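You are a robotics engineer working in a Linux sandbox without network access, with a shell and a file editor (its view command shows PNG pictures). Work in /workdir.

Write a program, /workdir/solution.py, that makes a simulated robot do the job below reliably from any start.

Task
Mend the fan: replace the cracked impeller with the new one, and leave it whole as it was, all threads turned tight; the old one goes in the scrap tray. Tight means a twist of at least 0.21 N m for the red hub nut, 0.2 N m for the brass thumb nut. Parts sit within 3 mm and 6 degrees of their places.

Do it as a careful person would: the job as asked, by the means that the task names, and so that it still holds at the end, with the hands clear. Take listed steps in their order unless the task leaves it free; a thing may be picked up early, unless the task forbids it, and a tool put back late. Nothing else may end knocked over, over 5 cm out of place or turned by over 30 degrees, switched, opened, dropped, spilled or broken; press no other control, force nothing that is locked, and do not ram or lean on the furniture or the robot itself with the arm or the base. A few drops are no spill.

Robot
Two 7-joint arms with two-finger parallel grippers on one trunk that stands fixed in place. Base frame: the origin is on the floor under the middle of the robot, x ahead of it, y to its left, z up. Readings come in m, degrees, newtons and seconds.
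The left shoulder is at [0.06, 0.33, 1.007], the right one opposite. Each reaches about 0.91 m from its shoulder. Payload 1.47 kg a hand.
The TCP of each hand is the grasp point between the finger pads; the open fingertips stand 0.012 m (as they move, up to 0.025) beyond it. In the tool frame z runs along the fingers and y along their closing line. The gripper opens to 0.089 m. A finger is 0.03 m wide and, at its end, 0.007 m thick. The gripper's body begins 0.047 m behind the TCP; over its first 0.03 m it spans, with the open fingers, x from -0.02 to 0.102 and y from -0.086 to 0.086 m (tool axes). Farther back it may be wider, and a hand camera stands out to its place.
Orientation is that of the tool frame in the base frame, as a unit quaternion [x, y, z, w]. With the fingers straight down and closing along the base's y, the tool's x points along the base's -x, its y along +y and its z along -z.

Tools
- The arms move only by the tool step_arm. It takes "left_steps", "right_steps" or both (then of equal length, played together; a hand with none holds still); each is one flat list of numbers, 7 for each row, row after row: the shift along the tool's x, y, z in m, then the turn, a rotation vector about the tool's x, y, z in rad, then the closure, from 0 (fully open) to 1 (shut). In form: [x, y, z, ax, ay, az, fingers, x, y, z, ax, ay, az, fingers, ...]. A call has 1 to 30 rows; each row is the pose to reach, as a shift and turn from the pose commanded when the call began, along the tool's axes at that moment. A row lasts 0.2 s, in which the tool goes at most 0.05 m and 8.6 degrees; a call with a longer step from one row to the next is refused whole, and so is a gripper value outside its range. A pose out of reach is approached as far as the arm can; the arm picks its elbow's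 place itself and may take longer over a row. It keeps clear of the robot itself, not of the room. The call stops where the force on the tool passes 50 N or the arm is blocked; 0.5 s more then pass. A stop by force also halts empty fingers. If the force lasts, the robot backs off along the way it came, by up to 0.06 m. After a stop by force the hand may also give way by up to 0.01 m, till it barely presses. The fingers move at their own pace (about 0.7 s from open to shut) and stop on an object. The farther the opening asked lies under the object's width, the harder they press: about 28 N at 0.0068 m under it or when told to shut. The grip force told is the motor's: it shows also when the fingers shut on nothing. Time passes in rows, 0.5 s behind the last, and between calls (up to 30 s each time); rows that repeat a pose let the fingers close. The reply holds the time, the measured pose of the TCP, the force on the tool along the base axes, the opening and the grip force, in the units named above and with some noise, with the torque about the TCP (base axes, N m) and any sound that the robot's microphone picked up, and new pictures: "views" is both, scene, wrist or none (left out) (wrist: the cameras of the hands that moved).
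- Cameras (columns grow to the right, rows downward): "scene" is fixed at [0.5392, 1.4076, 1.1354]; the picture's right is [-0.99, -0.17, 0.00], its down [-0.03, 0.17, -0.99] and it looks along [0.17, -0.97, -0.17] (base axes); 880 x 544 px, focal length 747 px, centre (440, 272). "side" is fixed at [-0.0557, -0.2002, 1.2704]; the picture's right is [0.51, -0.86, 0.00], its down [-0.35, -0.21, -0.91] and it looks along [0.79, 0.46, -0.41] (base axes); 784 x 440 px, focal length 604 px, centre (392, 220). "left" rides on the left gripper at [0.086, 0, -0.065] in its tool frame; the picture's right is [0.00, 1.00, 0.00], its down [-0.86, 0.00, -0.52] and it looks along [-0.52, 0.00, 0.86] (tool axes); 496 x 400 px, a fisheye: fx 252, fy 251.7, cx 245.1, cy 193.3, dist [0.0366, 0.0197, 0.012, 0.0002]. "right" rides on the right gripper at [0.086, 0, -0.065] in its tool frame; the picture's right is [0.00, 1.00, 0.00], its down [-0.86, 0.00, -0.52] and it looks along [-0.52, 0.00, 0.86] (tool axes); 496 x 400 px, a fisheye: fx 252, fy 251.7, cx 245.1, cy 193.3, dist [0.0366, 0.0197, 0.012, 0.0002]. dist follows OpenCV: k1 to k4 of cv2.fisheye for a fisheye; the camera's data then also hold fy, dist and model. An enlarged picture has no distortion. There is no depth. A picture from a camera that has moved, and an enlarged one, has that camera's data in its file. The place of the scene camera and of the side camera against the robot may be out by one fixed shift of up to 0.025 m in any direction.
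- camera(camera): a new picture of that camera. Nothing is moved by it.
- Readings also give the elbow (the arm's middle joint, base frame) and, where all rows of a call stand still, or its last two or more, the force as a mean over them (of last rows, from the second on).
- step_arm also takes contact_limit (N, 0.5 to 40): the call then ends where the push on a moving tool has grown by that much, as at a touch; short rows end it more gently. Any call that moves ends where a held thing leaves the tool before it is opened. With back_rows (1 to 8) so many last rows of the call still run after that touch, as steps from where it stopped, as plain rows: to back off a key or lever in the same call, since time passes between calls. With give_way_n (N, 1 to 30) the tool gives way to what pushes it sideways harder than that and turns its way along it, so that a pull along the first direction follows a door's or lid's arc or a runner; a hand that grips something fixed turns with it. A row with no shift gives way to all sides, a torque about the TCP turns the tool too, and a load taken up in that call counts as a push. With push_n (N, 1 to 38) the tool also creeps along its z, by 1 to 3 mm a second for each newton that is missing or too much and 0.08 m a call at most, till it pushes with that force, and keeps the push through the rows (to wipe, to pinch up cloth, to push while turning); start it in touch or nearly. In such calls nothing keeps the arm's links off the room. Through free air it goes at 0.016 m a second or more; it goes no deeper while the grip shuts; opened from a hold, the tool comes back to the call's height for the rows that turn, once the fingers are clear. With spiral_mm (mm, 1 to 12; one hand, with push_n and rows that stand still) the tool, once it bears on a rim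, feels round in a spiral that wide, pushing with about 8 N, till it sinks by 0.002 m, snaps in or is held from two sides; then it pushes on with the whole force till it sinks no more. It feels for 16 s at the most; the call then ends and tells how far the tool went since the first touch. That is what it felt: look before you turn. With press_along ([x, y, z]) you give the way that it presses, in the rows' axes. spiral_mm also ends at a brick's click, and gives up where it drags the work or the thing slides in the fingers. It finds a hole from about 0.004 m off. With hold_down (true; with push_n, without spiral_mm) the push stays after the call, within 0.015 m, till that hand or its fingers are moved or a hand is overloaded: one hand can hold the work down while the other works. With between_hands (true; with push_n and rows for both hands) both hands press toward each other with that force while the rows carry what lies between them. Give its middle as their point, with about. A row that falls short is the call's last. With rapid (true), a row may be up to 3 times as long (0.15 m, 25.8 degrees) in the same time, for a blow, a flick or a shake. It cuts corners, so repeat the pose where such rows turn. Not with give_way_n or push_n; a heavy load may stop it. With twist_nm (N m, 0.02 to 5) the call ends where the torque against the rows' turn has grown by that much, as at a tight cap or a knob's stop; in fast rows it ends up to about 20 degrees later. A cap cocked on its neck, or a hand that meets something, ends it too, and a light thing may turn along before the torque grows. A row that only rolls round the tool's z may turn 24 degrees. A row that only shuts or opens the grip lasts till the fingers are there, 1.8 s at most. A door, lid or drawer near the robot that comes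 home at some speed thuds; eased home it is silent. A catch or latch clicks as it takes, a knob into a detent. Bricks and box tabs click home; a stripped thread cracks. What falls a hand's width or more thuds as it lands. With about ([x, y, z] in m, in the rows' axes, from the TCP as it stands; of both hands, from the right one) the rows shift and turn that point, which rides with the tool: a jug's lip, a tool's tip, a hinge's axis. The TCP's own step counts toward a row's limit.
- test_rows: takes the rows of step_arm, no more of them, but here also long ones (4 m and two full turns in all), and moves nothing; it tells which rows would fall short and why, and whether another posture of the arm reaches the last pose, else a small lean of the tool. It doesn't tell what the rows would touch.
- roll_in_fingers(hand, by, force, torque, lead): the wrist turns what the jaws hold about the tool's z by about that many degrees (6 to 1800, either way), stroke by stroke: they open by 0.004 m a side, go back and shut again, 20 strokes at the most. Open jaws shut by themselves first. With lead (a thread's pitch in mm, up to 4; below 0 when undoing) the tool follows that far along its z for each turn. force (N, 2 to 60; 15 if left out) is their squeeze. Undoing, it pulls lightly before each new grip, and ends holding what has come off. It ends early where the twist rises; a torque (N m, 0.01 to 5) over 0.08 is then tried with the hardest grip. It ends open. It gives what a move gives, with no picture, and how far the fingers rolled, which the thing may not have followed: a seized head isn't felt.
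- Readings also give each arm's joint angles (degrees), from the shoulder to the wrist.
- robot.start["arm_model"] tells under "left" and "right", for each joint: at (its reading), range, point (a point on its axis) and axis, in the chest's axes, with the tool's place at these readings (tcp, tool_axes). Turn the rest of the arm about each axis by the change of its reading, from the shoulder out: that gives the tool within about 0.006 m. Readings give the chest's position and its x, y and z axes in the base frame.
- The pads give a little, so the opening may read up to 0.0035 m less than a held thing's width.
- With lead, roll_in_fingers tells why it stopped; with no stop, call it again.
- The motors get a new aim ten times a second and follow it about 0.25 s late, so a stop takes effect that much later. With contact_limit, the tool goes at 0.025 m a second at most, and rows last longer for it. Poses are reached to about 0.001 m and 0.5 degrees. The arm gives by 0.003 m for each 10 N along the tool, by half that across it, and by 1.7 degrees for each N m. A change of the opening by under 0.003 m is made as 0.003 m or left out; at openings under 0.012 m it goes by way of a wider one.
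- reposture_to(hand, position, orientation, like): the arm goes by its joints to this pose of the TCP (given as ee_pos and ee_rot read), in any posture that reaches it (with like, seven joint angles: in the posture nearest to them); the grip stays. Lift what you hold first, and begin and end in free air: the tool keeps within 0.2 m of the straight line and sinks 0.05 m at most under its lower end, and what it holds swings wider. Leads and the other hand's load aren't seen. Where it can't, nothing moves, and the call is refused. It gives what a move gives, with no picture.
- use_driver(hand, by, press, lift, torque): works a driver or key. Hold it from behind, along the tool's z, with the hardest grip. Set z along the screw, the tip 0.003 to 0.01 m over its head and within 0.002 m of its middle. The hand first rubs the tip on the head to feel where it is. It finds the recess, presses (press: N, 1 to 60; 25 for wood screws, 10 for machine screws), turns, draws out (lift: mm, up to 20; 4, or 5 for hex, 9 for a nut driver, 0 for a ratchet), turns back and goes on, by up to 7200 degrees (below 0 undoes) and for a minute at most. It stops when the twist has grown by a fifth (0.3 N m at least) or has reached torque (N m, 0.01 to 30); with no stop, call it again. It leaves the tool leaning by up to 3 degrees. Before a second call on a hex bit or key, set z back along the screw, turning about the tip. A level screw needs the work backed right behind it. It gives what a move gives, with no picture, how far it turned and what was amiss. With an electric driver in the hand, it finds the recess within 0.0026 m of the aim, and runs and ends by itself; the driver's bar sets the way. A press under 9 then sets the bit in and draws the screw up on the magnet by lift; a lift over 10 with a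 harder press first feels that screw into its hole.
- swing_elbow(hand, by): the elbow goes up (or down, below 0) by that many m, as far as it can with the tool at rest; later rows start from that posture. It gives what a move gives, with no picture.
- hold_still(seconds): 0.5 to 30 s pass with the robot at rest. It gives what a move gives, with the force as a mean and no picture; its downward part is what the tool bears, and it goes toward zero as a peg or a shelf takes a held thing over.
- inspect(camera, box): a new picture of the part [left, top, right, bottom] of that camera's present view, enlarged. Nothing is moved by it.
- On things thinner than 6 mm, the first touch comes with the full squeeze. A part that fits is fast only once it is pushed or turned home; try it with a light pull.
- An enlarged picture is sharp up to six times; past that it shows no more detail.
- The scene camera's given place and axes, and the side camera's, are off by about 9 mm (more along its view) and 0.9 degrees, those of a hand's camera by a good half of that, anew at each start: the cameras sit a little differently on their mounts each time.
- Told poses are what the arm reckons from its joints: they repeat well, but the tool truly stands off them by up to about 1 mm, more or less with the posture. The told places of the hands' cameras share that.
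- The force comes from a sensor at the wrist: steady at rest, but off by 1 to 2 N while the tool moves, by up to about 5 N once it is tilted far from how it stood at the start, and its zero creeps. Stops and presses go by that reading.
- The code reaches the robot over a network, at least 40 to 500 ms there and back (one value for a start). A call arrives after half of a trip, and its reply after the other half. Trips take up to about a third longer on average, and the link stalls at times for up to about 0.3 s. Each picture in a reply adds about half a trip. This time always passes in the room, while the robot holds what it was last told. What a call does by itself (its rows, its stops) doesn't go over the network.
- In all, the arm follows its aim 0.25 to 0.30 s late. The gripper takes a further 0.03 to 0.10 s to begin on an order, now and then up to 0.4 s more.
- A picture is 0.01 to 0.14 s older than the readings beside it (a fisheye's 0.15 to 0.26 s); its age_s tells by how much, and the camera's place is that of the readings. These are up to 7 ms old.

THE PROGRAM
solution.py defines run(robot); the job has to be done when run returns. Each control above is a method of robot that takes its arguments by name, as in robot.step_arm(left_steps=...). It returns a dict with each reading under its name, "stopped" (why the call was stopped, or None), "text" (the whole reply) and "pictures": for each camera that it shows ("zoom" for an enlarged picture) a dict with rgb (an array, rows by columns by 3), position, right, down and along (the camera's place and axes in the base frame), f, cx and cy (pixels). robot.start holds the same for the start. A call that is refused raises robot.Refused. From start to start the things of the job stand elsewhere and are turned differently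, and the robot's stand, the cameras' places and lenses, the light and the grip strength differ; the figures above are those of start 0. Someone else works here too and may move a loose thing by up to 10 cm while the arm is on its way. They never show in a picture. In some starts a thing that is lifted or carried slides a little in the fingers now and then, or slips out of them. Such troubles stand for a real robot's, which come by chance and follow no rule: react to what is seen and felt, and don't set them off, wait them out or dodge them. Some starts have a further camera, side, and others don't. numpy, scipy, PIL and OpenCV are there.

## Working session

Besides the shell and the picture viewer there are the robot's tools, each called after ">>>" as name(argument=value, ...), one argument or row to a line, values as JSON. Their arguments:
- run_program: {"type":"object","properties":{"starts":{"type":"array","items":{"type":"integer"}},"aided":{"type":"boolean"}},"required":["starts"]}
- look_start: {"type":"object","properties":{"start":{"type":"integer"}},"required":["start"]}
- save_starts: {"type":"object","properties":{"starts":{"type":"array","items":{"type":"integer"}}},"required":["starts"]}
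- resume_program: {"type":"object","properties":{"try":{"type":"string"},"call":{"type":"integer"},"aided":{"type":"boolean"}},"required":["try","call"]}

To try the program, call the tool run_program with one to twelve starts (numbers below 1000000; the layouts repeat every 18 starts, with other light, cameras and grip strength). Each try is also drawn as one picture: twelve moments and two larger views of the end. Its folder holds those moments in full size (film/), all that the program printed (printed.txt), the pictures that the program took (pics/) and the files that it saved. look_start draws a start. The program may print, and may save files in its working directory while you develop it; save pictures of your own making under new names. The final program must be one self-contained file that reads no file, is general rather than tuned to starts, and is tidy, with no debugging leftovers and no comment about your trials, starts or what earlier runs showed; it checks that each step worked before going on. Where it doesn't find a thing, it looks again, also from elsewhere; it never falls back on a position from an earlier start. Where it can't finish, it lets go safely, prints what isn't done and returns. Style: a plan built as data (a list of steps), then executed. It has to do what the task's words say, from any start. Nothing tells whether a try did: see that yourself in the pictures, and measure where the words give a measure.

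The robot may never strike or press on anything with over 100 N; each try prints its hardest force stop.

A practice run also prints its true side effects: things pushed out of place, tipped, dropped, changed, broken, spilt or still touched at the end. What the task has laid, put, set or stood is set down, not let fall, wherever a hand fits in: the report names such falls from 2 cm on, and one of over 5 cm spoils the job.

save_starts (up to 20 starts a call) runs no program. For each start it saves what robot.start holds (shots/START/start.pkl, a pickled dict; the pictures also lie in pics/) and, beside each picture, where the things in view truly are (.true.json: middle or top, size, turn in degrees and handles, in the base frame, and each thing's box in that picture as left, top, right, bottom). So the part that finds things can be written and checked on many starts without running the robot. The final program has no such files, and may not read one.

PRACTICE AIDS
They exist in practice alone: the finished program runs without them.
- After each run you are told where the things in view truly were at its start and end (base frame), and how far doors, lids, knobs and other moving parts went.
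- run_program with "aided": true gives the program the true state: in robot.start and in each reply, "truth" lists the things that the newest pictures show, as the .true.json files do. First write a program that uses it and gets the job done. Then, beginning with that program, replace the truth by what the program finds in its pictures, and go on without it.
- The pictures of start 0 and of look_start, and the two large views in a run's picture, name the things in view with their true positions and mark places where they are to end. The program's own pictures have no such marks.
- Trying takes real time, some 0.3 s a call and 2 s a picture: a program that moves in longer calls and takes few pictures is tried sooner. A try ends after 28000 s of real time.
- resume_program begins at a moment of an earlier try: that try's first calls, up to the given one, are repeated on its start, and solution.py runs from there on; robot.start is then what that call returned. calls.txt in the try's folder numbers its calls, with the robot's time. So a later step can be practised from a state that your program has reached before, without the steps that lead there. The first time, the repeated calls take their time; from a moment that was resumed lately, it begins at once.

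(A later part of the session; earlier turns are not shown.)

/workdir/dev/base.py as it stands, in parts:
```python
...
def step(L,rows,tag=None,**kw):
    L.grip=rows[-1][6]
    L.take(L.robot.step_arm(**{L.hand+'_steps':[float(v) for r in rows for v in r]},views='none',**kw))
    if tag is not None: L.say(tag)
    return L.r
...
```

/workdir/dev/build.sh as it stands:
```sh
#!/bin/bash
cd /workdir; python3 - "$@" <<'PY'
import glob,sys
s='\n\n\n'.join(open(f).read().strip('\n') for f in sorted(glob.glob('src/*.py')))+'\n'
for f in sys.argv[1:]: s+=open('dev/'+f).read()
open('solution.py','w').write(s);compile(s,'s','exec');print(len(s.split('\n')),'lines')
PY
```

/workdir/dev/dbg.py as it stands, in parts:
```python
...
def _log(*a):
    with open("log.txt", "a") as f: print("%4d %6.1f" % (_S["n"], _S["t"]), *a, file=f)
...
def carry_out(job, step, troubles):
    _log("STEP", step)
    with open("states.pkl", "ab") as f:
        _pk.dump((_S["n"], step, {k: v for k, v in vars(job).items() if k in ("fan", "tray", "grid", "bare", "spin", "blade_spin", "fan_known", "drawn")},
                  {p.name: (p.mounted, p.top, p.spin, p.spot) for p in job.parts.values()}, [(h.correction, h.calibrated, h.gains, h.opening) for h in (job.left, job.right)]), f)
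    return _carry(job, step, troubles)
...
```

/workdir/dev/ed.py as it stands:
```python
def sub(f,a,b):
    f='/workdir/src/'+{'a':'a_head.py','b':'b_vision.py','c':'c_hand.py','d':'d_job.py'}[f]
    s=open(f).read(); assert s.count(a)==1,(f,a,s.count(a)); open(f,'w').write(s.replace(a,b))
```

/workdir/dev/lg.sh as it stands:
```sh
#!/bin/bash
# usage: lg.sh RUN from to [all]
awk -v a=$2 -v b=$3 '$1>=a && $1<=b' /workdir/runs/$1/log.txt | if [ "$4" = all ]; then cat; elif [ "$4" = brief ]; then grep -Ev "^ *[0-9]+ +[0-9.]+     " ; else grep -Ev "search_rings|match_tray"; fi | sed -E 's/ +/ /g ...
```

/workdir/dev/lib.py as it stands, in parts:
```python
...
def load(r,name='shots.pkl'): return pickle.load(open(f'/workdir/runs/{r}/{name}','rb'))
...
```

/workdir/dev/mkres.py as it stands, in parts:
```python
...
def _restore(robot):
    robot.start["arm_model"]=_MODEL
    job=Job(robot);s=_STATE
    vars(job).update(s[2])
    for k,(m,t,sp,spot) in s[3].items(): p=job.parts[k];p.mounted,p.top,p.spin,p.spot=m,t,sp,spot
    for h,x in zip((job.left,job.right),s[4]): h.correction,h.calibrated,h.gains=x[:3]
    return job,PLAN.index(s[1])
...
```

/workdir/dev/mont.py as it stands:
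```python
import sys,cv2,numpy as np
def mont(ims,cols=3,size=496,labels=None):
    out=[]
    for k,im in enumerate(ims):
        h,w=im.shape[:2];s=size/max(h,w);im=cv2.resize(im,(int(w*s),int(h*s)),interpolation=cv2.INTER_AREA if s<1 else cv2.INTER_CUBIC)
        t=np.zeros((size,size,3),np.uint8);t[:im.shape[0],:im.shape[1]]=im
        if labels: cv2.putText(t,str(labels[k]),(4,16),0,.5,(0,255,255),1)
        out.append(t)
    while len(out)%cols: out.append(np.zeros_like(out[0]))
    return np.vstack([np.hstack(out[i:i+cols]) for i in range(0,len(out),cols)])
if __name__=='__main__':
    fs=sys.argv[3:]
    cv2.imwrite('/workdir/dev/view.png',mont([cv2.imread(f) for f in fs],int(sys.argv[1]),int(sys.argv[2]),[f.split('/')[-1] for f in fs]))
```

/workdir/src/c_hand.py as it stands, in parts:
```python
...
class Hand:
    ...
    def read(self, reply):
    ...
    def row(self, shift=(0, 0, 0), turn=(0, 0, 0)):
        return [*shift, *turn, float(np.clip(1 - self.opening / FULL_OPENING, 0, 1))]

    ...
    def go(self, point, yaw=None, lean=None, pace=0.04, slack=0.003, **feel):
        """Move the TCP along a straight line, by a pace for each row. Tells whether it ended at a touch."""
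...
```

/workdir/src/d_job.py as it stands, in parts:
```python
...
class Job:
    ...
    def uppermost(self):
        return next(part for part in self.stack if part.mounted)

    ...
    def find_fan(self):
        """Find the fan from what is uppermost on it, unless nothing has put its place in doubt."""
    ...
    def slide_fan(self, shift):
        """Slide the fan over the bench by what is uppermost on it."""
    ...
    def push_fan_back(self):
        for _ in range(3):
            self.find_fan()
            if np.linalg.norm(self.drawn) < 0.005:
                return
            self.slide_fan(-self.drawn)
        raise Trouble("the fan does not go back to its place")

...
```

```bash
cd /workdir; export W=170; for a in "10 269 272" "20 466 469" "34 125 128" "34 321 324" "46 113 116" "46 493 496"; do set -- $a; echo "== $1"; dev/lg.sh 026_start$1 $2 $3 | grep -v fit_; done; grep -h "heard" runs/026_*/log.txt | sed -E 's/ +/ /g' | cut -c1-60,150-260
```

```text
== 10
 269 527.8 l 1 [ 0.3988 -0.1417 0.7805] yaw -49.9 lean -0.0 J -17.7 -5.2 w 0.0336 F [0.9, 0.3, 0.6] Tz 0.0 
 270 529.6 l 6 [ 0.3982 -0.1415 0.7843] yaw -49.9 lean -0.0 J -17.8 -5.0 w 0.0336 F [0.7, 0.0, -1.0] Tz 0.01 {'cl': 4} 
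 271 532.8 l 13 [ 0.3985 -0.1421 0.8285] yaw -49.9 lean 0.1 J -18.8 -3.2 w 0.0336 F [0.8, -0.2, -0.8] Tz 0.01 {'cl': 6} 
 272 534.2 l 4 [ 0.3983 -0.142 0.9403] yaw -49.9 lean 0.1 J -19.4 -0.6 w 0.0055 F [0.7, -0.1, -0.5] Tz 0.0 stopped in row 4 : the held thing left the tool; the commanded 
 272 534.2 TROUBLE the new impeller slipped out of the fingers
== 20
 466 893.1 l 6 [0.4898 0.3657 0.7706] yaw 0.0 lean 0.0 J 16.2 1.0 w 0.0249 F [-1.8, 0.1, -1.0] Tz -0.01 {'cl': 4} 
 467 896.3 l 13 [0.4899 0.366 0.8153] yaw 0.0 lean 0.0 J 17.5 -2.1 w 0.0249 F [-1.7, -0.4, -0.7] Tz -0.01 {'cl': 6} 
 468 898.0 l 5 [0.4895 0.365 0.9407] yaw -0.0 lean -0.1 J 17.1 -5.9 w 0.0249 F [-1.8, -0.1, -0.7] Tz -0.01 
 469 900.0 l 8 [0.6078 0.1897 0.9396] yaw -14.1 lean 0.1 J 25.0 6.5 w 0.0 F [-1.8, -0.5, -1.2] Tz -0.01 stopped in row 6 : the held thing left the tool; the commanded p [
 469 900.0 TROUBLE the second thumb nut slipped out of the fingers
== 34
 125 252.9 l 2 [0.5554 0.1367 0.8938] yaw 118.2 lean 0.4 J 2.5 140.4 w 0.0347 F [0.4, -0.2, -0.1] Tz 0.01 
 126 253.9 l 1 [0.5553 0.1367 0.8935] yaw 118.2 lean 0.4 J 2.5 140.4 w 0.0248 F [0.5, -0.2, 0.0] Tz 0.0 
 127 255.8 l 6 [0.5553 0.1369 0.8977] yaw 118.2 lean 0.4 J 2.5 140.4 w 0.0248 F [0.3, -0.2, -0.7] Tz 0.01 {'cl': 4} 
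 128 258.0 l 12 [0.5554 0.1371 0.934 ] yaw 118.2 lean -0.2 J 2.6 139.6 w 0.0 F [0.2, -0.4, 0.0] Tz 0.01 {'cl': 6} stopped in row 10 : the held thing left the tool; the co
 128 258.0 TROUBLE the second thumb nut slipped out of the fingers
== 34
 321 637.9 l 6 [0.4203 0.1096 0.7705] yaw 200.3 lean 0.5 J -22.1 -136.6 w 0.0277 F [0.1, -0.3, -0.2] Tz 0.0 {'cl': 4} 
 322 641.2 l 13 [0.4197 0.1091 0.8156] yaw 200.3 lean 0.5 J -23.7 -131.8 w 0.0277 F [0.2, -0.3, -0.4] Tz 0.01 {'cl': 6} 
 323 642.8 l 5 [0.4185 0.109 0.9409] yaw 200.3 lean 0.5 J -27.3 -124.9 w 0.0277 F [0.2, -0.4, -0.5] Tz 0.01 
 324 644.2 l 19 [0.4573 0.1027 0.9401] yaw 226.7 lean 0.4 J -27.3 -103.7 w 0.0 F [0.4, -0.1, -0.3] Tz 0.0 stopped in row 4 : the held thing left the tool; the commanded p
 324 644.2 TROUBLE the hub nut slipped out of the fingers
== 46
 113 236.3 l 27 [0.4231 0.0237 0.9399] yaw -68.0 lean 0.5 J 12.4 -27.5 w 0.0248 F [0.0, -0.7, -1.0] Tz -0.01 
 114 237.8 l 4 [0.4099 0.0001 0.9401] yaw -89.7 lean 0.1 J 14.6 -45.6 w 0.0248 F [-0.2, -0.3, -0.7] Tz 0.0 
 115 237.8 check_load True [0.0003 0.0002 0.0116] lean -0.0 spin 228.2 [ 0.4097 -0.0002 0.9285] | brass thumb nut [0.41, -0.001] top 0.928 yaw -143.0 tilt 0
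 116 239.9 l 5 [0.4098 0.0008 0.8068] yaw 269.7 lean 0.0 J 13.9 -42.6 w 0.0 F [-0.3, -0.6, -0.1] Tz 0.0 stopped in row 5 : the held thing left the tool; the commanded p 
 116 239.9 TROUBLE the second thumb nut slipped out of the fingers
== 46
 493 944.2 l 8 [0.3597 0.0542 0.7665] yaw 249.9 lean 0.1 J 7.4 -65.0 w 0.0375 F [-0.2, -0.3, -0.3] Tz 0.01 {'cl': 5} 
 494 945.5 l 1 [0.36 0.054 0.7667] yaw 249.9 lean 0.1 J 7.4 -65.0 w 0.0244 F [0.0, -0.4, -0.4] Tz 0.02 
 495 947.3 l 6 [0.3597 0.0542 0.7709] yaw 249.9 lean 0.1 J 7.6 -65.2 w 0.0244 F [-0.1, -0.6, -1.0] Tz 0.01 {'cl': 4} 
 496 949.0 l 12 [0.3606 0.0543 0.7949] yaw 249.9 lean 0.1 J 8.1 -66.1 w 0.0 F [-0.2, -0.4, -0.6] Tz 0.01 {'cl': 6} stopped in row 7 : the held thing left the tool; the co
 496 949.0 TROUBLE the third thumb nut slipped out of the fingers
 272 534.2 l 4 [ 0.3983 -0.142 0.9403] yaw -49.9 lean 0.1 J ng left the tool; the commanded p ['heard: thud']
 541 1019.9 l 5 [0.3651 0.0503 0.9333] yaw 250.0 lean 0.3 J left the tool; the commanded p ['heard: thud, thud']
 469 900.0 l 8 [0.6078 0.1897 0.9396] yaw -14.1 lean 0.1 J 2left the tool; the commanded p ['heard: thud']
```

```bash
cd /workdir; export W=200; dev/lg.sh 026_start10 372 400 | grep -v "fit_rings"; echo; dev/lg.sh 026_start26 398 412 brief;  dev/lg.sh 026_start34 388 404 brief
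```

```text
 372 703.8 l 3 [0.486 0.4337 0.9403] yaw 10.4 lean 0.0 J -35.2 -0.3 w 0.0503 F [1.1, -0.4, -0.9] Tz 0.01 
 373 705.4 l 5 [0.4853 0.4341 0.8002] yaw 9.9 lean -0.2 J -35.5 -13.3 w 0.0503 F [0.8, -0.6, -0.4] Tz 0.01 
 374 705.4 fit_guard 0.51 [0.4851 0.4345 0.7589]
 374 705.4 examine guard True guess [0.4857 0.434 0.7585] -> [0.4851 0.4345 0.7589] spin -50.0 | fan guard [0.489, 0.443] top 0.76 yaw -20.0 tilt 0
 375 706.5 l 2 [0.4856 0.434 0.7895] yaw 9.9 lean -0.2 J -34.4 -14.7 w 0.0503 F [0.9, -0.5, -0.7] Tz 0.01 
 376 708.8 l 8 [0.4849 0.4347 0.7711] yaw 9.9 lean -0.2 J -32.3 -17.1 w 0.0503 F [1.0, -0.6, -0.9] Tz 0.01 {'cl': 5} 
 377 710.0 l 1 [0.4849 0.4347 0.7713] yaw 9.9 lean -0.2 J -32.4 -17.0 w 0.0372 F [1.4, -0.6, -0.9] Tz 0.01 
 378 711.8 l 6 [0.4847 0.4345 0.7744] yaw 9.9 lean -0.2 J -32.7 -16.6 w 0.0372 F [1.1, -0.3, -1.9] Tz 0.01 {'cl': 4} 
 379 715.0 l 13 [0.4851 0.4355 0.82 ] yaw 9.9 lean -0.2 J -36.3 -10.8 w 0.0372 F [1.2, -0.5, -2.1] Tz 0.01 {'cl': 6} 
 380 716.6 l 5 [0.4843 0.4353 0.9399] yaw 9.9 lean -0.2 J -36.3 -1.1 w 0.0372 F [1.0, -0.3, -1.9] Tz 0.01 
 381 718.8 l 8 [0.4437 0.1898 0.9407] yaw -19.6 lean 0.0 J -19.7 3.9 w 0.0372 F [1.0, -0.5, -1.9] Tz 0.02 
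 382 718.8 sight_mark ((0.01345, 0.00518), 0.843) [0.5232 0.1611 0.876 ] -> [0.5234 0.1612 0.843 ]
 383 720.4 l 4 [0.5232 0.1607 0.9391] yaw -20.0 lean -0.2 J -20.4 -1.9 w 0.0372 F [0.7, -0.5, -1.8] Tz 0.01 
 384 720.4 fit_guard 0.50 [0.5236 0.1607 0.9277]
 384 720.4 fit_guard 0.49 [0.5236 0.1607 0.9277]
 384 720.4 fit_guard 0.51 [0.5236 0.1606 0.9277]
 384 720.4 check_load True [ 0.0005 -0.0001 0.0114] lean -1.3 spin -59.8 [0.5236 0.1606 0.9277] | fan guard [0.53, 0.166] top 0.928 yaw -50.0 tilt 0
 385 722.3 l 6 [0.5239 0.1613 0.9408] yaw 12.9 lean -1.1 J -21.5 30.1 w 0.0372 F [1.2, -0.3, -1.8] Tz 0.01 
 386 723.3 l 2 [0.523 0.1618 0.9114] yaw 13.4 lean -1.6 J -21.2 29.7 w 0.0369 F [1.2, -0.3, -2.0] Tz 0.01 
 387 724.4 l 2 [0.5238 0.161 0.9099] yaw 13.0 lean -1.3 J -21.1 29.2 w 0.0369 F [1.9, -1.1, 2.1] Tz -0.08 
 388 726.3 l 7 [0.5229 0.1607 0.8942] yaw 12.7 lean -1.1 J -20.7 29.2 w 0.0369 F [2.0, -0.2, -1.3] Tz -0.07 {'cl': 5} stopped in row 7 : TOUCH
 388 726.3 lower 0.0068
 389 743.5 l 3 [0.5225 0.1617 0.8914] yaw 10.2 lean -2.1 J -19.1 26.5 w 0.0369 F [3.3, -3.5, 6.1] Tz 0.23 {'push_n': 8, 'spiral_mm': 3} ['the left tool went since the first touch: [-0.0004, 0.001, -0.
 389 743.5 feel_in 0.0040
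 389 743.5 TROUBLE the guard does not go on
 390 744.3 r 1 [ 0.4799 -0.4896 1.12 ] yaw -20.7 lean -0.2 J -13.3 0.8 w 0.0887 F [-0.5, -0.5, 0.0] Tz -0.01 
 391 745.5 l 3 [0.5201 0.164 0.9351] yaw 9.9 lean -2.4 J -19.0 26.8 w 0.0369 F [0.9, -0.4, -1.9] Tz 0.02 
 392 746.6 l 2 [0.5229 0.1615 0.9402] yaw 10.4 lean -2.2 J -18.9 27.2 w 0.0369 F [0.7, -0.7, -2.1] Tz 0.02 
 393 748.8 l 8 [0.4861 0.4356 0.9393] yaw 9.6 lean -1.0 J -33.2 -2.5 w 0.0369 F [0.9, -0.7, -1.9] Tz 0.01 
 394 748.8 fit_guard 0.56 [0.4863 0.436 0.924 ]
 394 748.8 fit_guard 0.57 [0.4861 0.4359 0.9236]
 394 748.8 fit_guard 0.58 [0.4863 0.436 0.924 ]
 394 748.8 check_load True [ 0.0005 -0.0004 0.0153] lean -2.2 spin -56.6 [0.4863 0.436 0.924 ] | fan guard [0.489, 0.444] top 0.926 yaw -17.0 tilt 1
 395 750.5 l 5 [0.4842 0.4344 0.8146] yaw 10.2 lean -2.3 J -35.0 -10.8 w 0.0369 F [1.1, -0.4, -2.0] Tz 0.0 
 396 753.7 l 13 [0.4858 0.4342 0.7812] yaw 10.1 lean -2.3 J -32.2 -14.5 w 0.0369 F [1.3, -0.7, -2.0] Tz 0.01 {'cl': 3} 
 397 755.5 l 9 [0.4861 0.4345 0.7754] yaw 10.0 lean -2.2 J -31.6 -15.0 w 0.0369 F [0.7, -0.5, -1.3] Tz 0.02 {'cl': 3} stopped in row 6 : TOUCH
 397 755.5 lower 0.0001
 398 756.6 l 1 [0.486 0.4346 0.7754] yaw 10.0 lean -2.0 J -31.4 -15.7 w 0.0485 F [0.9, -0.5, -0.7] Tz 0.01 
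 399 758.4 l 6 [0.486 0.4349 0.9403] yaw 10.0 lean -2.2 J -34.8 -2.0 w 0.0485 F [0.9, -0.5, -1.1] Tz 0.01 
 400 759.4 l 1 [0.4859 0.4347 0.9403] yaw 10.0 lean -2.2 J -34.8 -2.0 w 0.0583 F [0.8, -0.5, -1.1] Tz 0.01 

 398 835.3 STEP ('put_on', 'second thumb nut')
 401 838.7 examine second thumb nut True guess [0.3706 0.4199 0.755 ] -> [0.3688 0.4206 0.755 ] spin -92.3 | brass thumb nut [0.37, 0.42] top 0.755 yaw -118.0 tilt 0
 404 842.4 examine second thumb nut False guess [0.3688 0.4206 0.755 ] -> [0.3688 0.4206 0.755 ] spin -92.3 | brass thumb nut [0.395, 0.351] top 0.755 yaw -118.0 tilt 0
 404 842.4 TROUBLE the second thumb nut is no longer where it was
 410 849.0 examine second thumb nut False guess [0.3688 0.4206 0.755 ] -> [0.3688 0.4206 0.755 ] spin -92.3 | brass thumb nut [0.395, 0.351] top 0.755 yaw -118.0 tilt 0
 389 763.5 sight_mark ((0.002,), 0.872) [ 0.583 -0.0051 0.875 ] -> [ 0.5824 -0.004 0.872 ]
 389 763.5 settle_fan [0.6097 0.075 0.74 ] 11.008038698622862
 391 766.3 examine guard True guess [0.6401 0.3504 0.76 ] -> [0.6403 0.3506 0.7586] spin 60.2 | fan guard [0.645, 0.358] top 0.76 yaw -30.0 tilt 0
 394 769.6 examine guard False guess [0.6403 0.3506 0.7586] -> [0.6403 0.3506 0.7586] spin 60.2 | fan guard [0.596, 0.321] top 0.76 yaw -37.0 tilt 0
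 394 769.6 TROUBLE the guard is no longer where it was
 400 776.6 sight_mark ((0.002,), 0.872) [0.6921 0.091 0.875 ] -> [0.6922 0.0906 0.872 ]
 402 778.5 sight_mark ((0.002,), 0.872) [0.5546 0.1383 0.875 ] -> [0.5541 0.1382 0.872 ]
 404 780.3 sight_mark ((0.002,), 0.872) [ 0.5823 -0.0045 0.875 ] -> [ 0.5823 -0.0046 0.872 ]
 404 780.3 settle_fan [0.6095 0.0747 0.74 ] 11.016721070110428
```

```bash
cd /workdir; export W=200; for a in "10 272 290" "20 469 500" "34 128 145" "34 324 350" "46 116 130" "46 496 510"; do set -- $a; echo "== $1"; dev/lg.sh 026_start$1 $2 $3 brief | grep -v "fit_\|sight_mark\|settle" | head -7; done; grep -h allot_spot runs/026_start{10,20,34}/log.txt | sed -E 's/ +/ /g'
```

```text
== 10
 272 534.2 TROUBLE the new impeller slipped out of the fingers
 277 538.2 examine new impeller False guess [ 0.3982 -0.1417 0.768 ] -> [ 0.3982 -0.1417 0.768 ] spin -16.4 | new impeller [0.412, -0.163] top 0.768 yaw 116.0 tilt 0
 283 542.0 examine new impeller True guess [ 0.4102 -0.1617 0.768 ] -> [ 0.4117 -0.1624 0.768 ] spin -20.5 | new impeller [0.412, -0.163] top 0.768 yaw 116.0 tilt 0
 287 543.5 examine new impeller True guess [ 0.4117 -0.1624 0.768 ] -> [ 0.4116 -0.1623 0.768 ] spin -20.5 | new impeller [0.412, -0.163] top 0.768 yaw 116.0 tilt 0
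 290 546.5 examine new impeller True guess [ 0.4116 -0.1623 0.768 ] -> [ 0.4118 -0.1616 0.768 ] spin -20.5 | new impeller [0.412, -0.163] top 0.768 yaw 116.0 tilt 0
== 20
 469 900.0 TROUBLE the second thumb nut slipped out of the fingers
 474 904.2 examine second thumb nut False guess [0.608 0.1896 0.755 ] -> [0.608 0.1896 0.755 ] spin -110.6 | brass thumb nut [0.531, 0.236] top 0.755 yaw -9.0 tilt 180
 479 908.0 examine second thumb nut True guess [0.532 0.2376 0.755 ] -> [0.5313 0.2363 0.755 ] spin -110.6 | brass thumb nut [0.531, 0.236] top 0.755 yaw -9.0 tilt 180
 482 909.7 examine second thumb nut True guess [0.5313 0.2363 0.755 ] -> [0.5311 0.2361 0.755 ] spin -110.6 | brass thumb nut [0.531, 0.236] top 0.755 yaw -9.0 tilt 180
 485 915.6 examine second thumb nut True guess [0.5311 0.2361 0.755 ] -> [0.5308 0.2357 0.755 ] spin -110.6 | brass thumb nut [0.531, 0.236] top 0.755 yaw -9.0 tilt 180
 495 932.5 check_load True [-0.0009 -0.0001 0.0113] lean 0.5 spin 159.2 [0.6307 0.1531 0.9287] | brass thumb nut [0.631, 0.153] top 0.928 yaw -121.0 tilt 179
 500 939.1 lower 0.0005
== 34
 128 258.0 TROUBLE the second thumb nut slipped out of the fingers
 135 266.6 examine second thumb nut True guess [0.5559 0.1379 0.881 ] -> [0.5553 0.1379 0.881 ] spin 0.0 | brass thumb nut [0.555, 0.138] top 0.881 yaw 6.0 tilt 0
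 138 268.0 examine second thumb nut True guess [0.5553 0.1379 0.881 ] -> [0.5552 0.1379 0.881 ] spin 0.0 | brass thumb nut [0.555, 0.138] top 0.881 yaw 6.0 tilt 0
 141 273.7 examine second thumb nut True guess [0.5552 0.1379 0.881 ] -> [0.555 0.1376 0.881 ] spin 0.0 | brass thumb nut [0.555, 0.138] top 0.881 yaw 6.0 tilt 0
== 34
 324 644.2 TROUBLE the hub nut slipped out of the fingers
 330 650.7 examine hub nut False guess [0.4575 0.1029 0.755 ] -> [0.4575 0.1029 0.755 ] spin 70.5 | red hub nut [0.442, 0.107] top 0.755 yaw 77.0 tilt 0
 335 655.4 examine hub nut True guess [0.4435 0.1089 0.755 ] -> [0.4422 0.1076 0.755 ] spin 70.5 | red hub nut [0.442, 0.107] top 0.755 yaw 77.0 tilt 0
 338 656.9 examine hub nut True guess [0.4422 0.1076 0.755 ] -> [0.4426 0.1076 0.755 ] spin 70.5 | red hub nut [0.442, 0.107] top 0.755 yaw 77.0 tilt 0
 341 663.3 examine hub nut True guess [0.4426 0.1076 0.755 ] -> [0.4427 0.1069 0.755 ] spin 70.5 | red hub nut [0.442, 0.107] top 0.755 yaw 77.0 tilt 0
== 46
 116 239.9 TROUBLE the second thumb nut slipped out of the fingers
 123 246.7 examine second thumb nut True guess [0.4096 0.0005 0.755 ] -> [0.4128 0.0072 0.755 ] spin 0.0 | brass thumb nut [0.413, 0.007] top 0.755 yaw -136.0 tilt 0
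 126 248.1 examine second thumb nut True guess [0.4128 0.0072 0.755 ] -> [0.4126 0.0071 0.755 ] spin 0.0 | brass thumb nut [0.413, 0.007] top 0.755 yaw -136.0 tilt 0
 129 252.6 examine second thumb nut True guess [0.4126 0.0071 0.755 ] -> [0.4127 0.0075 0.755 ] spin 0.0 | brass thumb nut [0.413, 0.007] top 0.755 yaw -136.0 tilt 0
== 46
 496 949.0 TROUBLE the third thumb nut slipped out of the fingers
 503 956.6 examine third thumb nut True guess [0.3607 0.0546 0.755 ] -> [0.3672 0.0605 0.755 ] spin 134.4 | brass thumb nut [0.367, 0.06] top 0.755 yaw -155.0 tilt 0
 506 958.0 examine third thumb nut True guess [0.3672 0.0605 0.755 ] -> [0.3674 0.0607 0.755 ] spin 134.4 | brass thumb nut [0.367, 0.06] top 0.755 yaw -155.0 tilt 0
 509 963.1 examine third thumb nut True guess [0.3674 0.0607 0.755 ] -> [0.3673 0.0609 0.755 ] spin 134.4 | brass thumb nut [0.367, 0.06] top 0.755 yaw -155.0 tilt 0
 46 70.3 allot_spot guard [0.485 0.435 0.74 ]
 46 70.3 allot_spot first thumb nut [0.385 0.3 0.74 ]
 46 70.3 allot_spot second thumb nut [0.41 0. 0.74]
 46 70.3 allot_spot third thumb nut [0.365 0.05 0.74 ]
 46 70.3 allot_spot hub nut [0.355 0.25 0.74 ]
 59 84.5 allot_spot cracked impeller [0.48 0.24 0.74]
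 59 84.5 allot_spot guard [0.645 0.33 0.74 ]
 59 84.5 allot_spot first thumb nut [ 0.475 -0.075 0.74 ]
 59 84.5 allot_spot second thumb nut [0.49 0.365 0.74 ]
 59 84.5 allot_spot third thumb nut [ 0.56 -0.115 0.74 ]
 59 84.5 allot_spot hub nut [ 0.445 -0.035 0.74 ]
 59 80.7 allot_spot guard [0.64 0.35 0.74]
 59 80.7 allot_spot first thumb nut [0.425 0.01 0.74 ]
 59 80.7 allot_spot second thumb nut [0.445 0.18 0.74 ]
 59 80.7 allot_spot third thumb nut [0.505 0.24 0.74 ]
 59 80.7 allot_spot hub nut [0.42 0.11 0.74]
```

View /workdir/runs/026_start10/film.png

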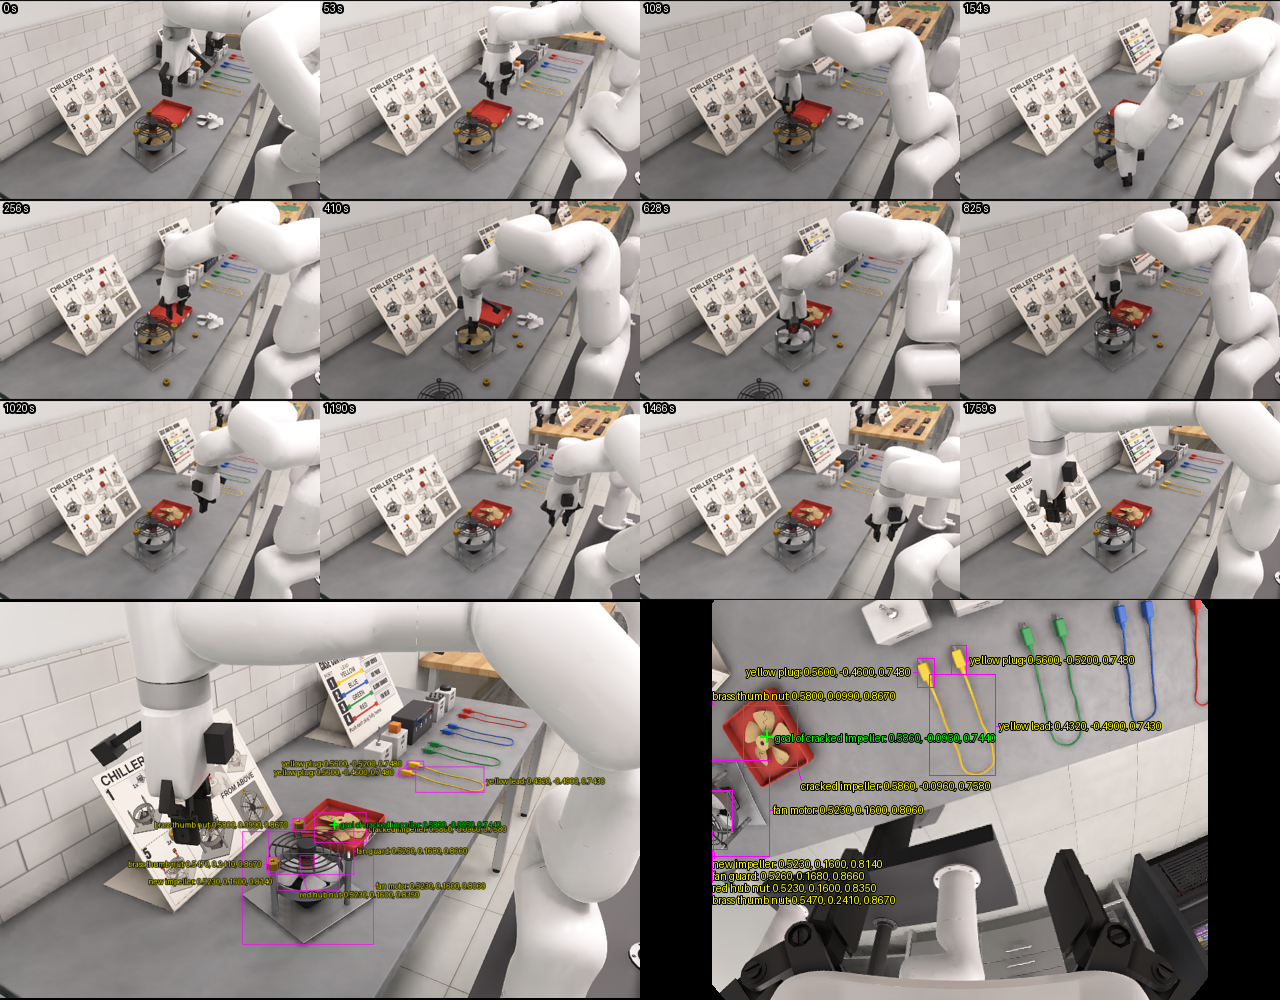

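```bash
cd /workdir; grep -h "does not reach" runs/01[5-7]*/log.txt | sed -E 's/ +/ /g' | head -20; ls runs/026_start30 runs/026_start30/film | head -40; python3 - <<'EOF'
import json
d=json.load(open('/workdir/shots/12/pics/000_scene.true.json'))
print(json.dumps(d)[:2500])
EOF
```

```text
 233 471.8 TROUBLE the left arm does not reach [ 0.67 -0.085 0.94 ]
 242 479.0 TROUBLE the left arm does not reach [ 0.505 -0.24 0.94 ]
 251 486.2 TROUBLE the left arm does not reach [ 0.505 -0.24 0.94 ]
 260 493.3 TROUBLE the left arm does not reach [ 0.505 -0.24 0.94 ]
 269 500.4 TROUBLE the left arm does not reach [ 0.505 -0.24 0.94 ]
 278 507.5 TROUBLE the left arm does not reach [ 0.505 -0.24 0.94 ]
 288 516.0 TROUBLE the left arm does not reach [ 0.671 -0.083 0.94 ]
 297 523.1 TROUBLE the left arm does not reach [ 0.505 -0.24 0.94 ]
 306 530.4 TROUBLE the left arm does not reach [ 0.505 -0.24 0.94 ]
 315 537.5 TROUBLE the left arm does not reach [ 0.505 -0.24 0.94 ]
 324 544.5 TROUBLE the left arm does not reach [ 0.505 -0.24 0.94 ]
 333 551.6 TROUBLE the left arm does not reach [ 0.505 -0.24 0.94 ]
 343 560.4 TROUBLE the left arm does not reach [ 0.671 -0.083 0.94 ]
 352 567.5 TROUBLE the left arm does not reach [ 0.505 -0.24 0.94 ]
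 361 574.6 TROUBLE the left arm does not reach [ 0.505 -0.24 0.94 ]
 370 581.7 TROUBLE the left arm does not reach [ 0.505 -0.24 0.94 ]
 379 588.8 TROUBLE the left arm does not reach [ 0.505 -0.24 0.94 ]
 388 595.9 TROUBLE the left arm does not reach [ 0.505 -0.24 0.94 ]
 398 604.5 TROUBLE the left arm does not reach [ 0.671 -0.083 0.94 ]
 407 611.6 TROUBLE the left arm does not reach [ 0.505 -0.24 0.94 ]
runs/026_start30:
calls.txt
film
film.png
log.txt
pics
printed.txt
solution.py
states.pkl

runs/026_start30/film:
00_0s.png
01_40s.png
02_91s.png
03_136s.png
04_217s.png
05_311s.png
06_480s.png
07_663s.png
08_817s.png
09_960s.png
10_1182s.png
11_1331s.png
{"time_s": 0.0, "things": [{"name": "fan motor", "centre": [0.69, 0.063, 0.806], "size": [0.19, 0.19, 0.132], "yaw": -97.0, "tilt": 0, "foot_top_z": [0.74, 0.872], "box": [297, 302, 520, 516]}, {"name": "new impeller", "centre": [0.537, -0.244, 0.754], "size": [0.126, 0.126, 0.028], "yaw": -43.0, "tilt": 0, "foot_top_z": [0.74, 0.768], "box": [606, 328, 706, 388]}, {"name": "fan guard", "centre": [0.699, 0.062, 0.866], "size": [0.163, 0.168, 0.02], "yaw": -97.0, "tilt": 0, "foot_top_z": [0.856, 0.876], "box": [336, 307, 483, 406]}, {"name": "red hub nut", "centre": [0.69, 0.063, 0.835], "size": [0.028, 0.028, 0.015], "yaw": -97.0, "tilt": 0, "foot_top_z": [0.828, 0.843], "box": [392, 358, 417, 376]}, {"name": "brass thumb nut", "centre": [0.773, 0.053, 0.867], "size": [0.025, 0.025, 0.015], "yaw": -97.0, "tilt": 0, "foot_top_z": [0.86, 0.875], "box": [350, 295, 372, 317]}, {"name": "brass thumb nut", "centre": [0.657, 0.14, 0.867], "size": [0.025, 0.025, 0.015], "yaw": -97.0, "tilt": 0, "foot_top_z": [0.86, 0.875], "box": [359, 378, 384, 405]}, {"name": "brass thumb nut", "centre": [0.64, -0.004, 0.867], "size": [0.025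, 0.025, 0.015], "yaw": -97.0, "tilt": 0, "foot_top_z": [0.86, 0.875], "box": [468, 322, 491, 346]}, {"name": "cracked impeller", "centre": [0.69, 0.064, 0.814], "size": [0.126, 0.126, 0.028], "yaw": -97.0, "tilt": 0, "foot_top_z": [0.8, 0.828], "box": [350, 347, 461, 422]}, {"name": "scrap", "top": [0.736, -0.245, 0.744], "size": [0.164, 0.164], "yaw": -90.0}, {"name": "scrap tray", "centre": [0.736, -0.245, 0.755], "size": [0.17, 0.17, 0.03], "yaw": -90.0, "tilt": 0, "foot_top_z": [0.74, 0.77], "box": [457, 239, 613, 347]}]}
```

View /workdir/runs/026_start30/film.png

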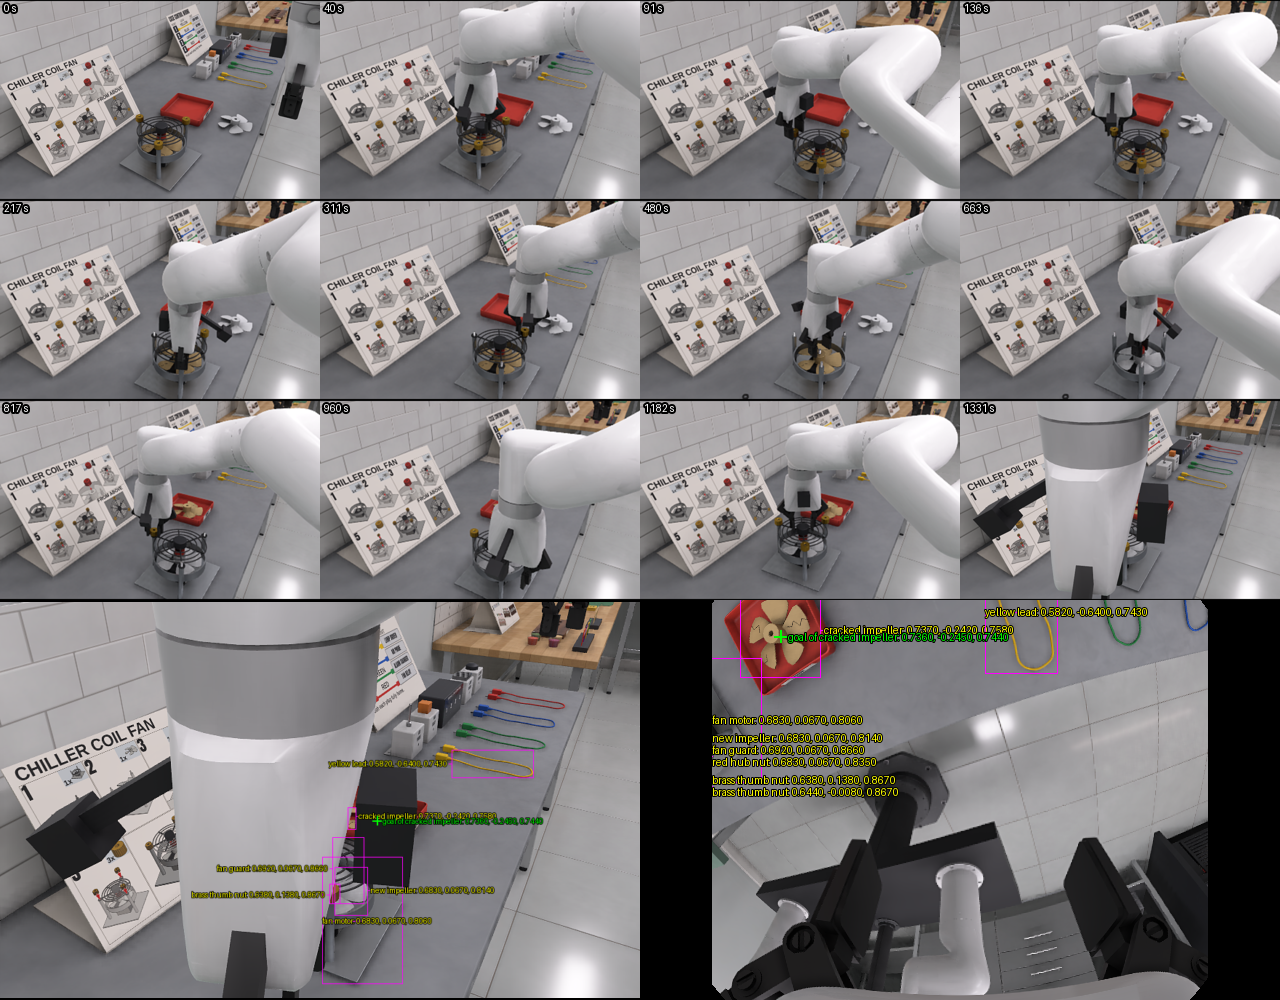

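```bash
cd /workdir; for d in runs/01[5-7]_start* runs/026_start{7,19,20,30,31,34}; do python3 - $d <<'EOF'
import sys,re
d=sys.argv[1]
try: L=open(d+'/log.txt').read().split('\n')
except: sys.exit()
out=[];step=''
prev=None
for l in L:
    if 'STEP' in l: step=l.split("'")[1]
    m=re.search(r'settle_fan \[([^\]]*)\] (\S+)',l)
    if m and step in('look_closer','draw_fan_near','push_fan_back','look_over'):
        v=[float(x) for x in m[1].split()];s='%s(%.3f %.3f %.1f)'%(step[0],v[0],v[1],float(m[2]))
        if not out or prev is None or abs(prev[0]-v[0])+abs(prev[1]-v[1])>.002: out.append(s)
        prev=v
if len(out)>1: print(d[5:],*out[:6])
EOF
done
```

```text
015_start12 d(0.691 0.064 -6.7) d(0.601 0.095 -3.7)
015_start4 d(0.705 0.178 -12.6) d(0.638 0.233 -10.2) p(0.705 0.179 -10.7)
016_start1 d(0.689 0.177 -12.6) d(0.628 0.182 -11.6) p(0.690 0.176 -9.4)
016_start12 d(0.691 0.064 -6.7) d(0.601 0.094 1.9) p(0.689 0.066 7.3)
016_start2 d(0.630 0.060 -47.1) d(0.597 0.075 -50.7) p(0.628 0.060 -54.3)
017_start13 d(0.657 0.120 25.0) d(0.633 0.120 26.3) p(0.657 0.118 27.8)
017_start16 d(0.625 0.061 9.9) d(0.598 0.065 11.4) p(0.623 0.060 14.1)
017_start22 d(0.705 0.178 -12.8) d(0.638 0.230 -10.1) p(0.704 0.173 -12.7)
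017_start23 d(0.516 0.201 22.5) l(0.514 0.202 22.3)
017_start7 d(0.655 0.143 -8.3) d(0.621 0.149 -6.8)
026_start7 d(0.654 0.143 -8.4) d(0.627 0.152 -5.2) p(0.647 0.144 -1.2)
026_start19 d(0.689 0.176 -12.7) d(0.636 0.183 -11.0) p(0.680 0.176 -8.9) p(0.681 0.175 -8.2)
026_start20 d(0.631 0.061 -46.9) d(0.601 0.074 -52.2) p(0.624 0.066 -53.5)
026_start30 d(0.690 0.063 -6.6) d(0.611 0.100 -2.0) p(0.684 0.067 2.6)
026_start31 d(0.656 0.120 24.9) d(0.637 0.122 26.6) p(0.648 0.119 28.6)
026_start34 d(0.626 0.063 10.1) d(0.611 0.074 10.8) p(0.619 0.069 12.2)
```

```bash
cd /workdir/dev && python3 - <<'EOF'
from ed import sub
sub('c','''        rows = [self.row((0, 0, sink * share), (0, 0, np.radians(turn) * share))
                for share in np.arange(count + 1) / count]
''','''        rows = [self.row()] + [self.row((0, 0, sink), (0, 0, np.radians(turn) * share))
                               for share in np.arange(count + 1) / count]
''')
sub('c','''pace=0.04, slack=0.003, **feel''','''pace=0.04, **feel''')
sub('c','''self.tcp) < slack and''','''self.tcp) < 0.003 and''')
sub('d','''        self.drawn = np.zeros(3)                # how far the fan has been drawn from its place
''','''        self.drawn, self.swung = np.zeros(3), 0.0       # how far the robot has slid and turned the fan
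''')
sub('d','''    def slide_fan(self, shift):
        """Slide the fan over the bench by what is uppermost on it."""
        hand, part, start = self.left, self.uppermost(), self.fan
''','''    def slide_fan(self, shift, turn=0.0):
        """Slide the fan over the bench by what is uppermost on it."""
        hand, part, start, spin = self.left, self.uppermost(), self.fan, self.spin
''')
sub('d','''        hand.go(hand.tcp + shift, pace=0.006, slack=0.015)
''','''        hand.go(hand.tcp + shift, hand.yaw + turn, pace=0.006)
''')
sub('d','''        self.drawn = self.drawn - shift + self.fan - start
''','''        self.drawn, self.swung = self.drawn - shift + self.fan - start, self.swung + self.spin - spin
''')
sub('d','''        for _ in range(3):
            self.find_fan()
            if np.linalg.norm(self.drawn) < 0.005:
                return
            self.slide_fan(-self.drawn)
''','''        for slack in (0.003, 0.003, 0.006, 0.02):
            self.find_fan()
            if np.linalg.norm(self.drawn) < slack:
                return
            self.slide_fan(-self.drawn, -self.swung)
''')
EOF
sed -i 's/"fan_known", "drawn")/"fan_known", "drawn", "swung")/' dbg.py
cat > x5.py <<'EOF'
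def _main(robot):
    job,k=_restore(robot); job.swung=4.6
    _log("drawn",job.drawn,job.swung)
    job.push_fan_back()
    _log("drawn",job.drawn,job.swung); print(job.drawn,job.swung)
EOF
python3 mkres.py 026_start30 567 x5.py
```

```text
1319 lines
state at 567 ('push_fan_back', None)
```

>>> resume_program(
  try="026_start30",
  call=567,
  aided=true,
)

```text
start 30: the program ran to its end; ended at 1084 s after 17 calls; force stops 0; side effects: none; picture: runs/027_start30/film.png
truly, at the start (base frame, m): fan motor middle [0.69, 0.063, 0.806], turned -97.0 degrees; new impeller middle [0.537, -0.244, 0.754], turned -43.0 degrees; fan guard middle [0.699, 0.062, 0.866], turned -97.0 degrees; red hub nut middle [0.69, 0.063, 0.835], turned -97.0 degrees; brass thumb nut middle [0.773, 0.053, 0.867], turned -97.0 degrees; brass thumb nut middle [0.657, 0.14, 0.867], turned -97.0 degrees; brass thumb nut middle [0.64, -0.004, 0.867], turned -97.0 degrees; cracked impeller middle [0.69, 0.064, 0.814], turned -97.0 degrees; scrap top [0.736, -0.245, 0.744], turned -90.0 degrees
truly, at the end (base frame, m): fan motor middle [0.689, 0.067, 0.806], turned -93.0 degrees; new impeller middle [0.689, 0.066, 0.814], turned -22.0 degrees; fan guard middle [0.698, 0.066, 0.866], turned -93.0 degrees; red hub nut middle [0.689, 0.067, 0.835], turned -155.0 degrees; brass thumb nut middle [0.773, 0.062, 0.867], turned -157.0 degrees; brass thumb nut middle [0.651, 0.142, 0.867], turned -146.0 degrees; brass thumb nut middle [0.643, -0.004, 0.867], turned -149.0 degrees; cracked impeller middle [0.737, -0.242, 0.758], turned -103.0 degrees; scrap top [0.736, -0.245, 0.744], turned -90.0 degrees; leaflet middle [1.01, 0.067, 0.873], turned -95.0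 degrees; scrap tray middle [0.736, -0.245, 0.755], turned -90.0 degrees; yellow lead middle [0.582, -0.64, 0.743]
[-0.0001  0.0029  0.    ] 3.401572642445535
```

```bash
cd /workdir; dev/lg.sh 027_start30 0 30 | grep -v "fit_" | cut -c1-150; ls runs | tail -3
```

```text
 2 0.0 drawn [-0.0793 0.0371 0. ] 4.6
 3 1064.0 l 6 [0.5751 0.1157 0.9805] yaw -22.6 lean -0.1 J 11.2 2.3 w 0.0496 F [0.2, -0.3, -0.3] Tz -0.01 
 4 1064.0 examine guard True guess [0.6111 0.1004 0.876 ] -> [0.6114 0.1 0.8762] spin -1.8 | fan guard [0.62, 0.1] top 0.876 yaw -92.0 tilt 0
 5 1066.5 l 7 [0.6109 0.1001 0.9396] yaw -61.8 lean -0.0 J 15.9 -34.5 w 0.0496 F [-0.1, -0.2, -0.4] Tz -0.01 
 6 1067.5 l 2 [0.6116 0.1003 0.9178] yaw -61.8 lean -0.1 J 15.5 -34.0 w 0.0496 F [-0.1, 0.1, -0.4] Tz -0.01 
 7 1067.5 examine guard True guess [0.6114 0.1 0.8762] -> [0.611 0.1005 0.8761] spin -1.5 | fan guard [0.62, 0.1] top 0.876 yaw -92.0 tilt 0
 8 1069.5 l 2 [0.6112 0.1002 0.907 ] yaw -61.7 lean -0.0 J 15.6 -34.1 w 0.0496 F [0.0, 0.0, -0.5] Tz 0.0 
 9 1071.7 l 8 [0.6112 0.1009 0.8883] yaw -61.7 lean -0.0 J 15.3 -33.9 w 0.0496 F [-0.1, -0.1, 0.0] Tz -0.01 {'cl': 5} 
 10 1073.0 l 1 [0.6108 0.1006 0.8886] yaw -61.7 lean 0.0 J 15.4 -34.0 w 0.0372 F [-2.3, -0.4, 0.5] Tz -0.2 
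 11 1076.8 l 16 [0.6862 0.0669 0.8879] yaw -66.2 lean -1.1 J 14.0 -38.5 w 0.0372 F [-16.9, 8.4, 4.6] Tz -0.02 
 12 1077.8 l 2 [0.6901 0.0644 0.888 ] yaw -66.6 lean -0.2 J 14.2 -38.9 w 0.0372 F [-14.2, 8.3, 2.4] Tz 0.05 
 13 1079.3 l 1 [0.6901 0.0645 0.888 ] yaw -66.6 lean -0.2 J 14.3 -38.9 w 0.0472 F [-0.1, 0.1, -0.3] Tz 0.0 
 14 1080.5 l 3 [0.6927 0.0605 0.9415] yaw -66.6 lean 1.2 J 14.5 -39.4 w 0.0472 F [0.0, -0.1, -0.3] Tz 0.0 
 15 1081.6 l 2 [0.6907 0.0645 0.9393] yaw -66.6 lean -0.1 J 14.2 -39.6 w 0.0472 F [0.2, -0.1, -0.4] Tz -0.01 
 16 1083.6 l 7 [0.6529 0.0794 0.9806] yaw -23.0 lean -0.1 J 7.9 2.6 w 0.0504 F [0.1, -0.2, -0.3] Tz -0.01 
 17 1083.6 examine guard True guess [0.6901 0.0643 0.8755] -> [0.6897 0.0663 0.8761] spin -3.1 | fan guard [0.698, 0.066] top 0.876 yaw -93.0 tilt 0
 17 1083.6 settle_fan [0.6897 0.0663 0.74 ] -3.0876075807292196
 17 1083.6 drawn [-0.0001 0.0029 0. ] 3.401572642445535
026_start46
026_start7
027_start30
```

```bash
cd /workdir/dev; cat spots2.py; cat lib.py | head -60
```

```text
from lib import *
import lib
class FH(Hand):
    def __init__(s,rb,side): s.shoulder=np.array([.06,.33 if side=='left' else -.33,1.007]);s.side=side
lib.Hand=FH
def states(run):
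    out=[]
    with open(f'/workdir/runs/{run}/states.pkl','rb') as f:
        while True:
            try: out.append(pickle.load(f))
            except EOFError: return out
def restore(J,s):
    vars(J).update(s[2])
    for k,(m,t,sp,spot) in s[3].items(): p=J.parts[k];p.mounted,p.top,p.spin,p.spot=m,t,sp,spot
if __name__=='__main__':
  ims=[];seen={}
  for f in sorted(glob.glob('/workdir/runs/0*/states.pkl')):
    run=f.split('/')[-2];S=[s for s in states(run) if s[1][0]=='make_room']
    if S and int(run[:3])>=15: seen[int(run.split('start')[1])%18]=(run,S[0])
  for n in sorted(seen):
    run,s=seen[n];J=Job(None);restore(J,s)
    try: J.make_room()
    except Trouble as e: print(e)
    print(n,'drawn',J.drawn[:2].round(2),'tray lean',J.left.lean_for(J.tray),J.right.lean_for(J.tray),J.scrapping_hand().side,'new',J.left.lean_for(J.new.top),[(p.name[:3],round(float(apart(p.spot,J.left.shoulder)),2),int(J.clear_yaw(J.left,p.spot,J.left.lean_for(J.tray) if p is J.cracked else 0)-J.left.outward(p.spot))) for p in J.parts.values() if p.spot is not None])
    im=np.dstack([cv2.resize(J.bare.astype(np.uint8)*120,None,fx=2,fy=2,interpolation=0)]*3)
    px=lambda p:(int((p[1]+.4)/.0025),int(p[0]/.0025))
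    for p in J.parts.values():
        if p.spot is not None: cv2.circle(im,px(p.spot),int(p.kind.radius/.0025),(0,255,0),2)
    cv2.circle(im,px(J.fan),int(.134/.0025),(0,255,255),2);cv2.circle(im,px(J.tray),40,(0,0,255),2);cv2.circle(im,px(J.new.top),25,(255,255,255),2)
    im=im[::-1,::-1][110:330].copy();cv2.putText(im,str(n),(5,25),0,.9,(255,255,0),2);ims.append(cv2.resize(im,None,fx=.6,fy=.6))
  cv2.imwrite('view.png',np.vstack([np.hstack((ims+[ims[0]*0]*5)[k:k+5]) for k in range(0,len(ims),5)]))
import sys,pickle,glob,json
sys.path.insert(0,'/workdir/dev')
from mont import mont
import types
for _f in sorted(glob.glob('/workdir/src/*.py')): exec(compile(open(_f).read(),_f,'exec'))
np.set_printoptions(precision=4,suppress=True,linewidth=200)
def load(r,name='shots.pkl'): return pickle.load(open(f'/workdir/runs/{r}/{name}','rb'))
def oldview(s,x=np.zeros(6)):
    C=np.c_[s['right'],s['down'],s['along']]
    return View(s,s['tcp']+C@(np.array([0,-.04,-.1002])+x[:3]),C@Rotation.from_rotvec(x[3:]).as_matrix(),np.ones(3))
def bgr(v): return np.clip(v if isinstance(v,np.ndarray) else v.rgb,0,255).astype(np.uint8)[:,:,::-1].copy()
def dots(v,P,im,col=(255,0,255)):
    for u in v.pixels(P): cv2.circle(im,(int(u[0]*16),int(u[1]*16)),14,col,-1,cv2.LINE_AA,4)
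    return im
def circ(c,radii,frame=np.eye(3),n=48): return np.vstack([c+r*heading(np.arange(0,360,360/n))@frame.T for r in radii])
def gmodel(top,frame): return np.vstack([circ(top-.018*frame[:,2],WIRE_RINGS,frame)]+[circ(top-.016*frame[:,2]+frame@(.084*heading(120.*k)),(.009,),frame,16) for k in range(3)])

def runview(run,call):
    """the View taken at a call of a logged run"""
    import re,pic
    p=pic.table(run)[call];j=json.load(open(p[:-3]+'json'));j['rgb']=cv2.imread(p)[:,:,::-1]
    side,corr='left',dict(left=np.zeros(6),right=np.zeros(6))
    for l in open(f'/workdir/runs/{run}/log.txt'):
        w=l.split()
        if int(w[0])>=call: break
        if w[2] in 'lr': side={'l':'left','r':'right'}[w[2]]
        if w[2]=='calibrate': corr[side]=np.array(l[l.index('[')+1:l.index(']')].split(),float)/1000
    c=corr[side];T=np.c_[j['right'],j['down'],j['along']]
    im=cv2.imread(f'/workdir/runs/{run}/pics/'+('001_left' if side=='left' else '002_right')+'.png')[:,:,::-1]
    sh=np.log(im.reshape(-1,3)+10.);g=np.exp(-np.median(sh-sh.mean(1,keepdims=True),axis=0))
    return View(j,np.array(j['position'])+T@CAMERA_AXES.T@c[:3],T@Rotation.from_rotvec(c[3:]).as_matrix(),g)
```

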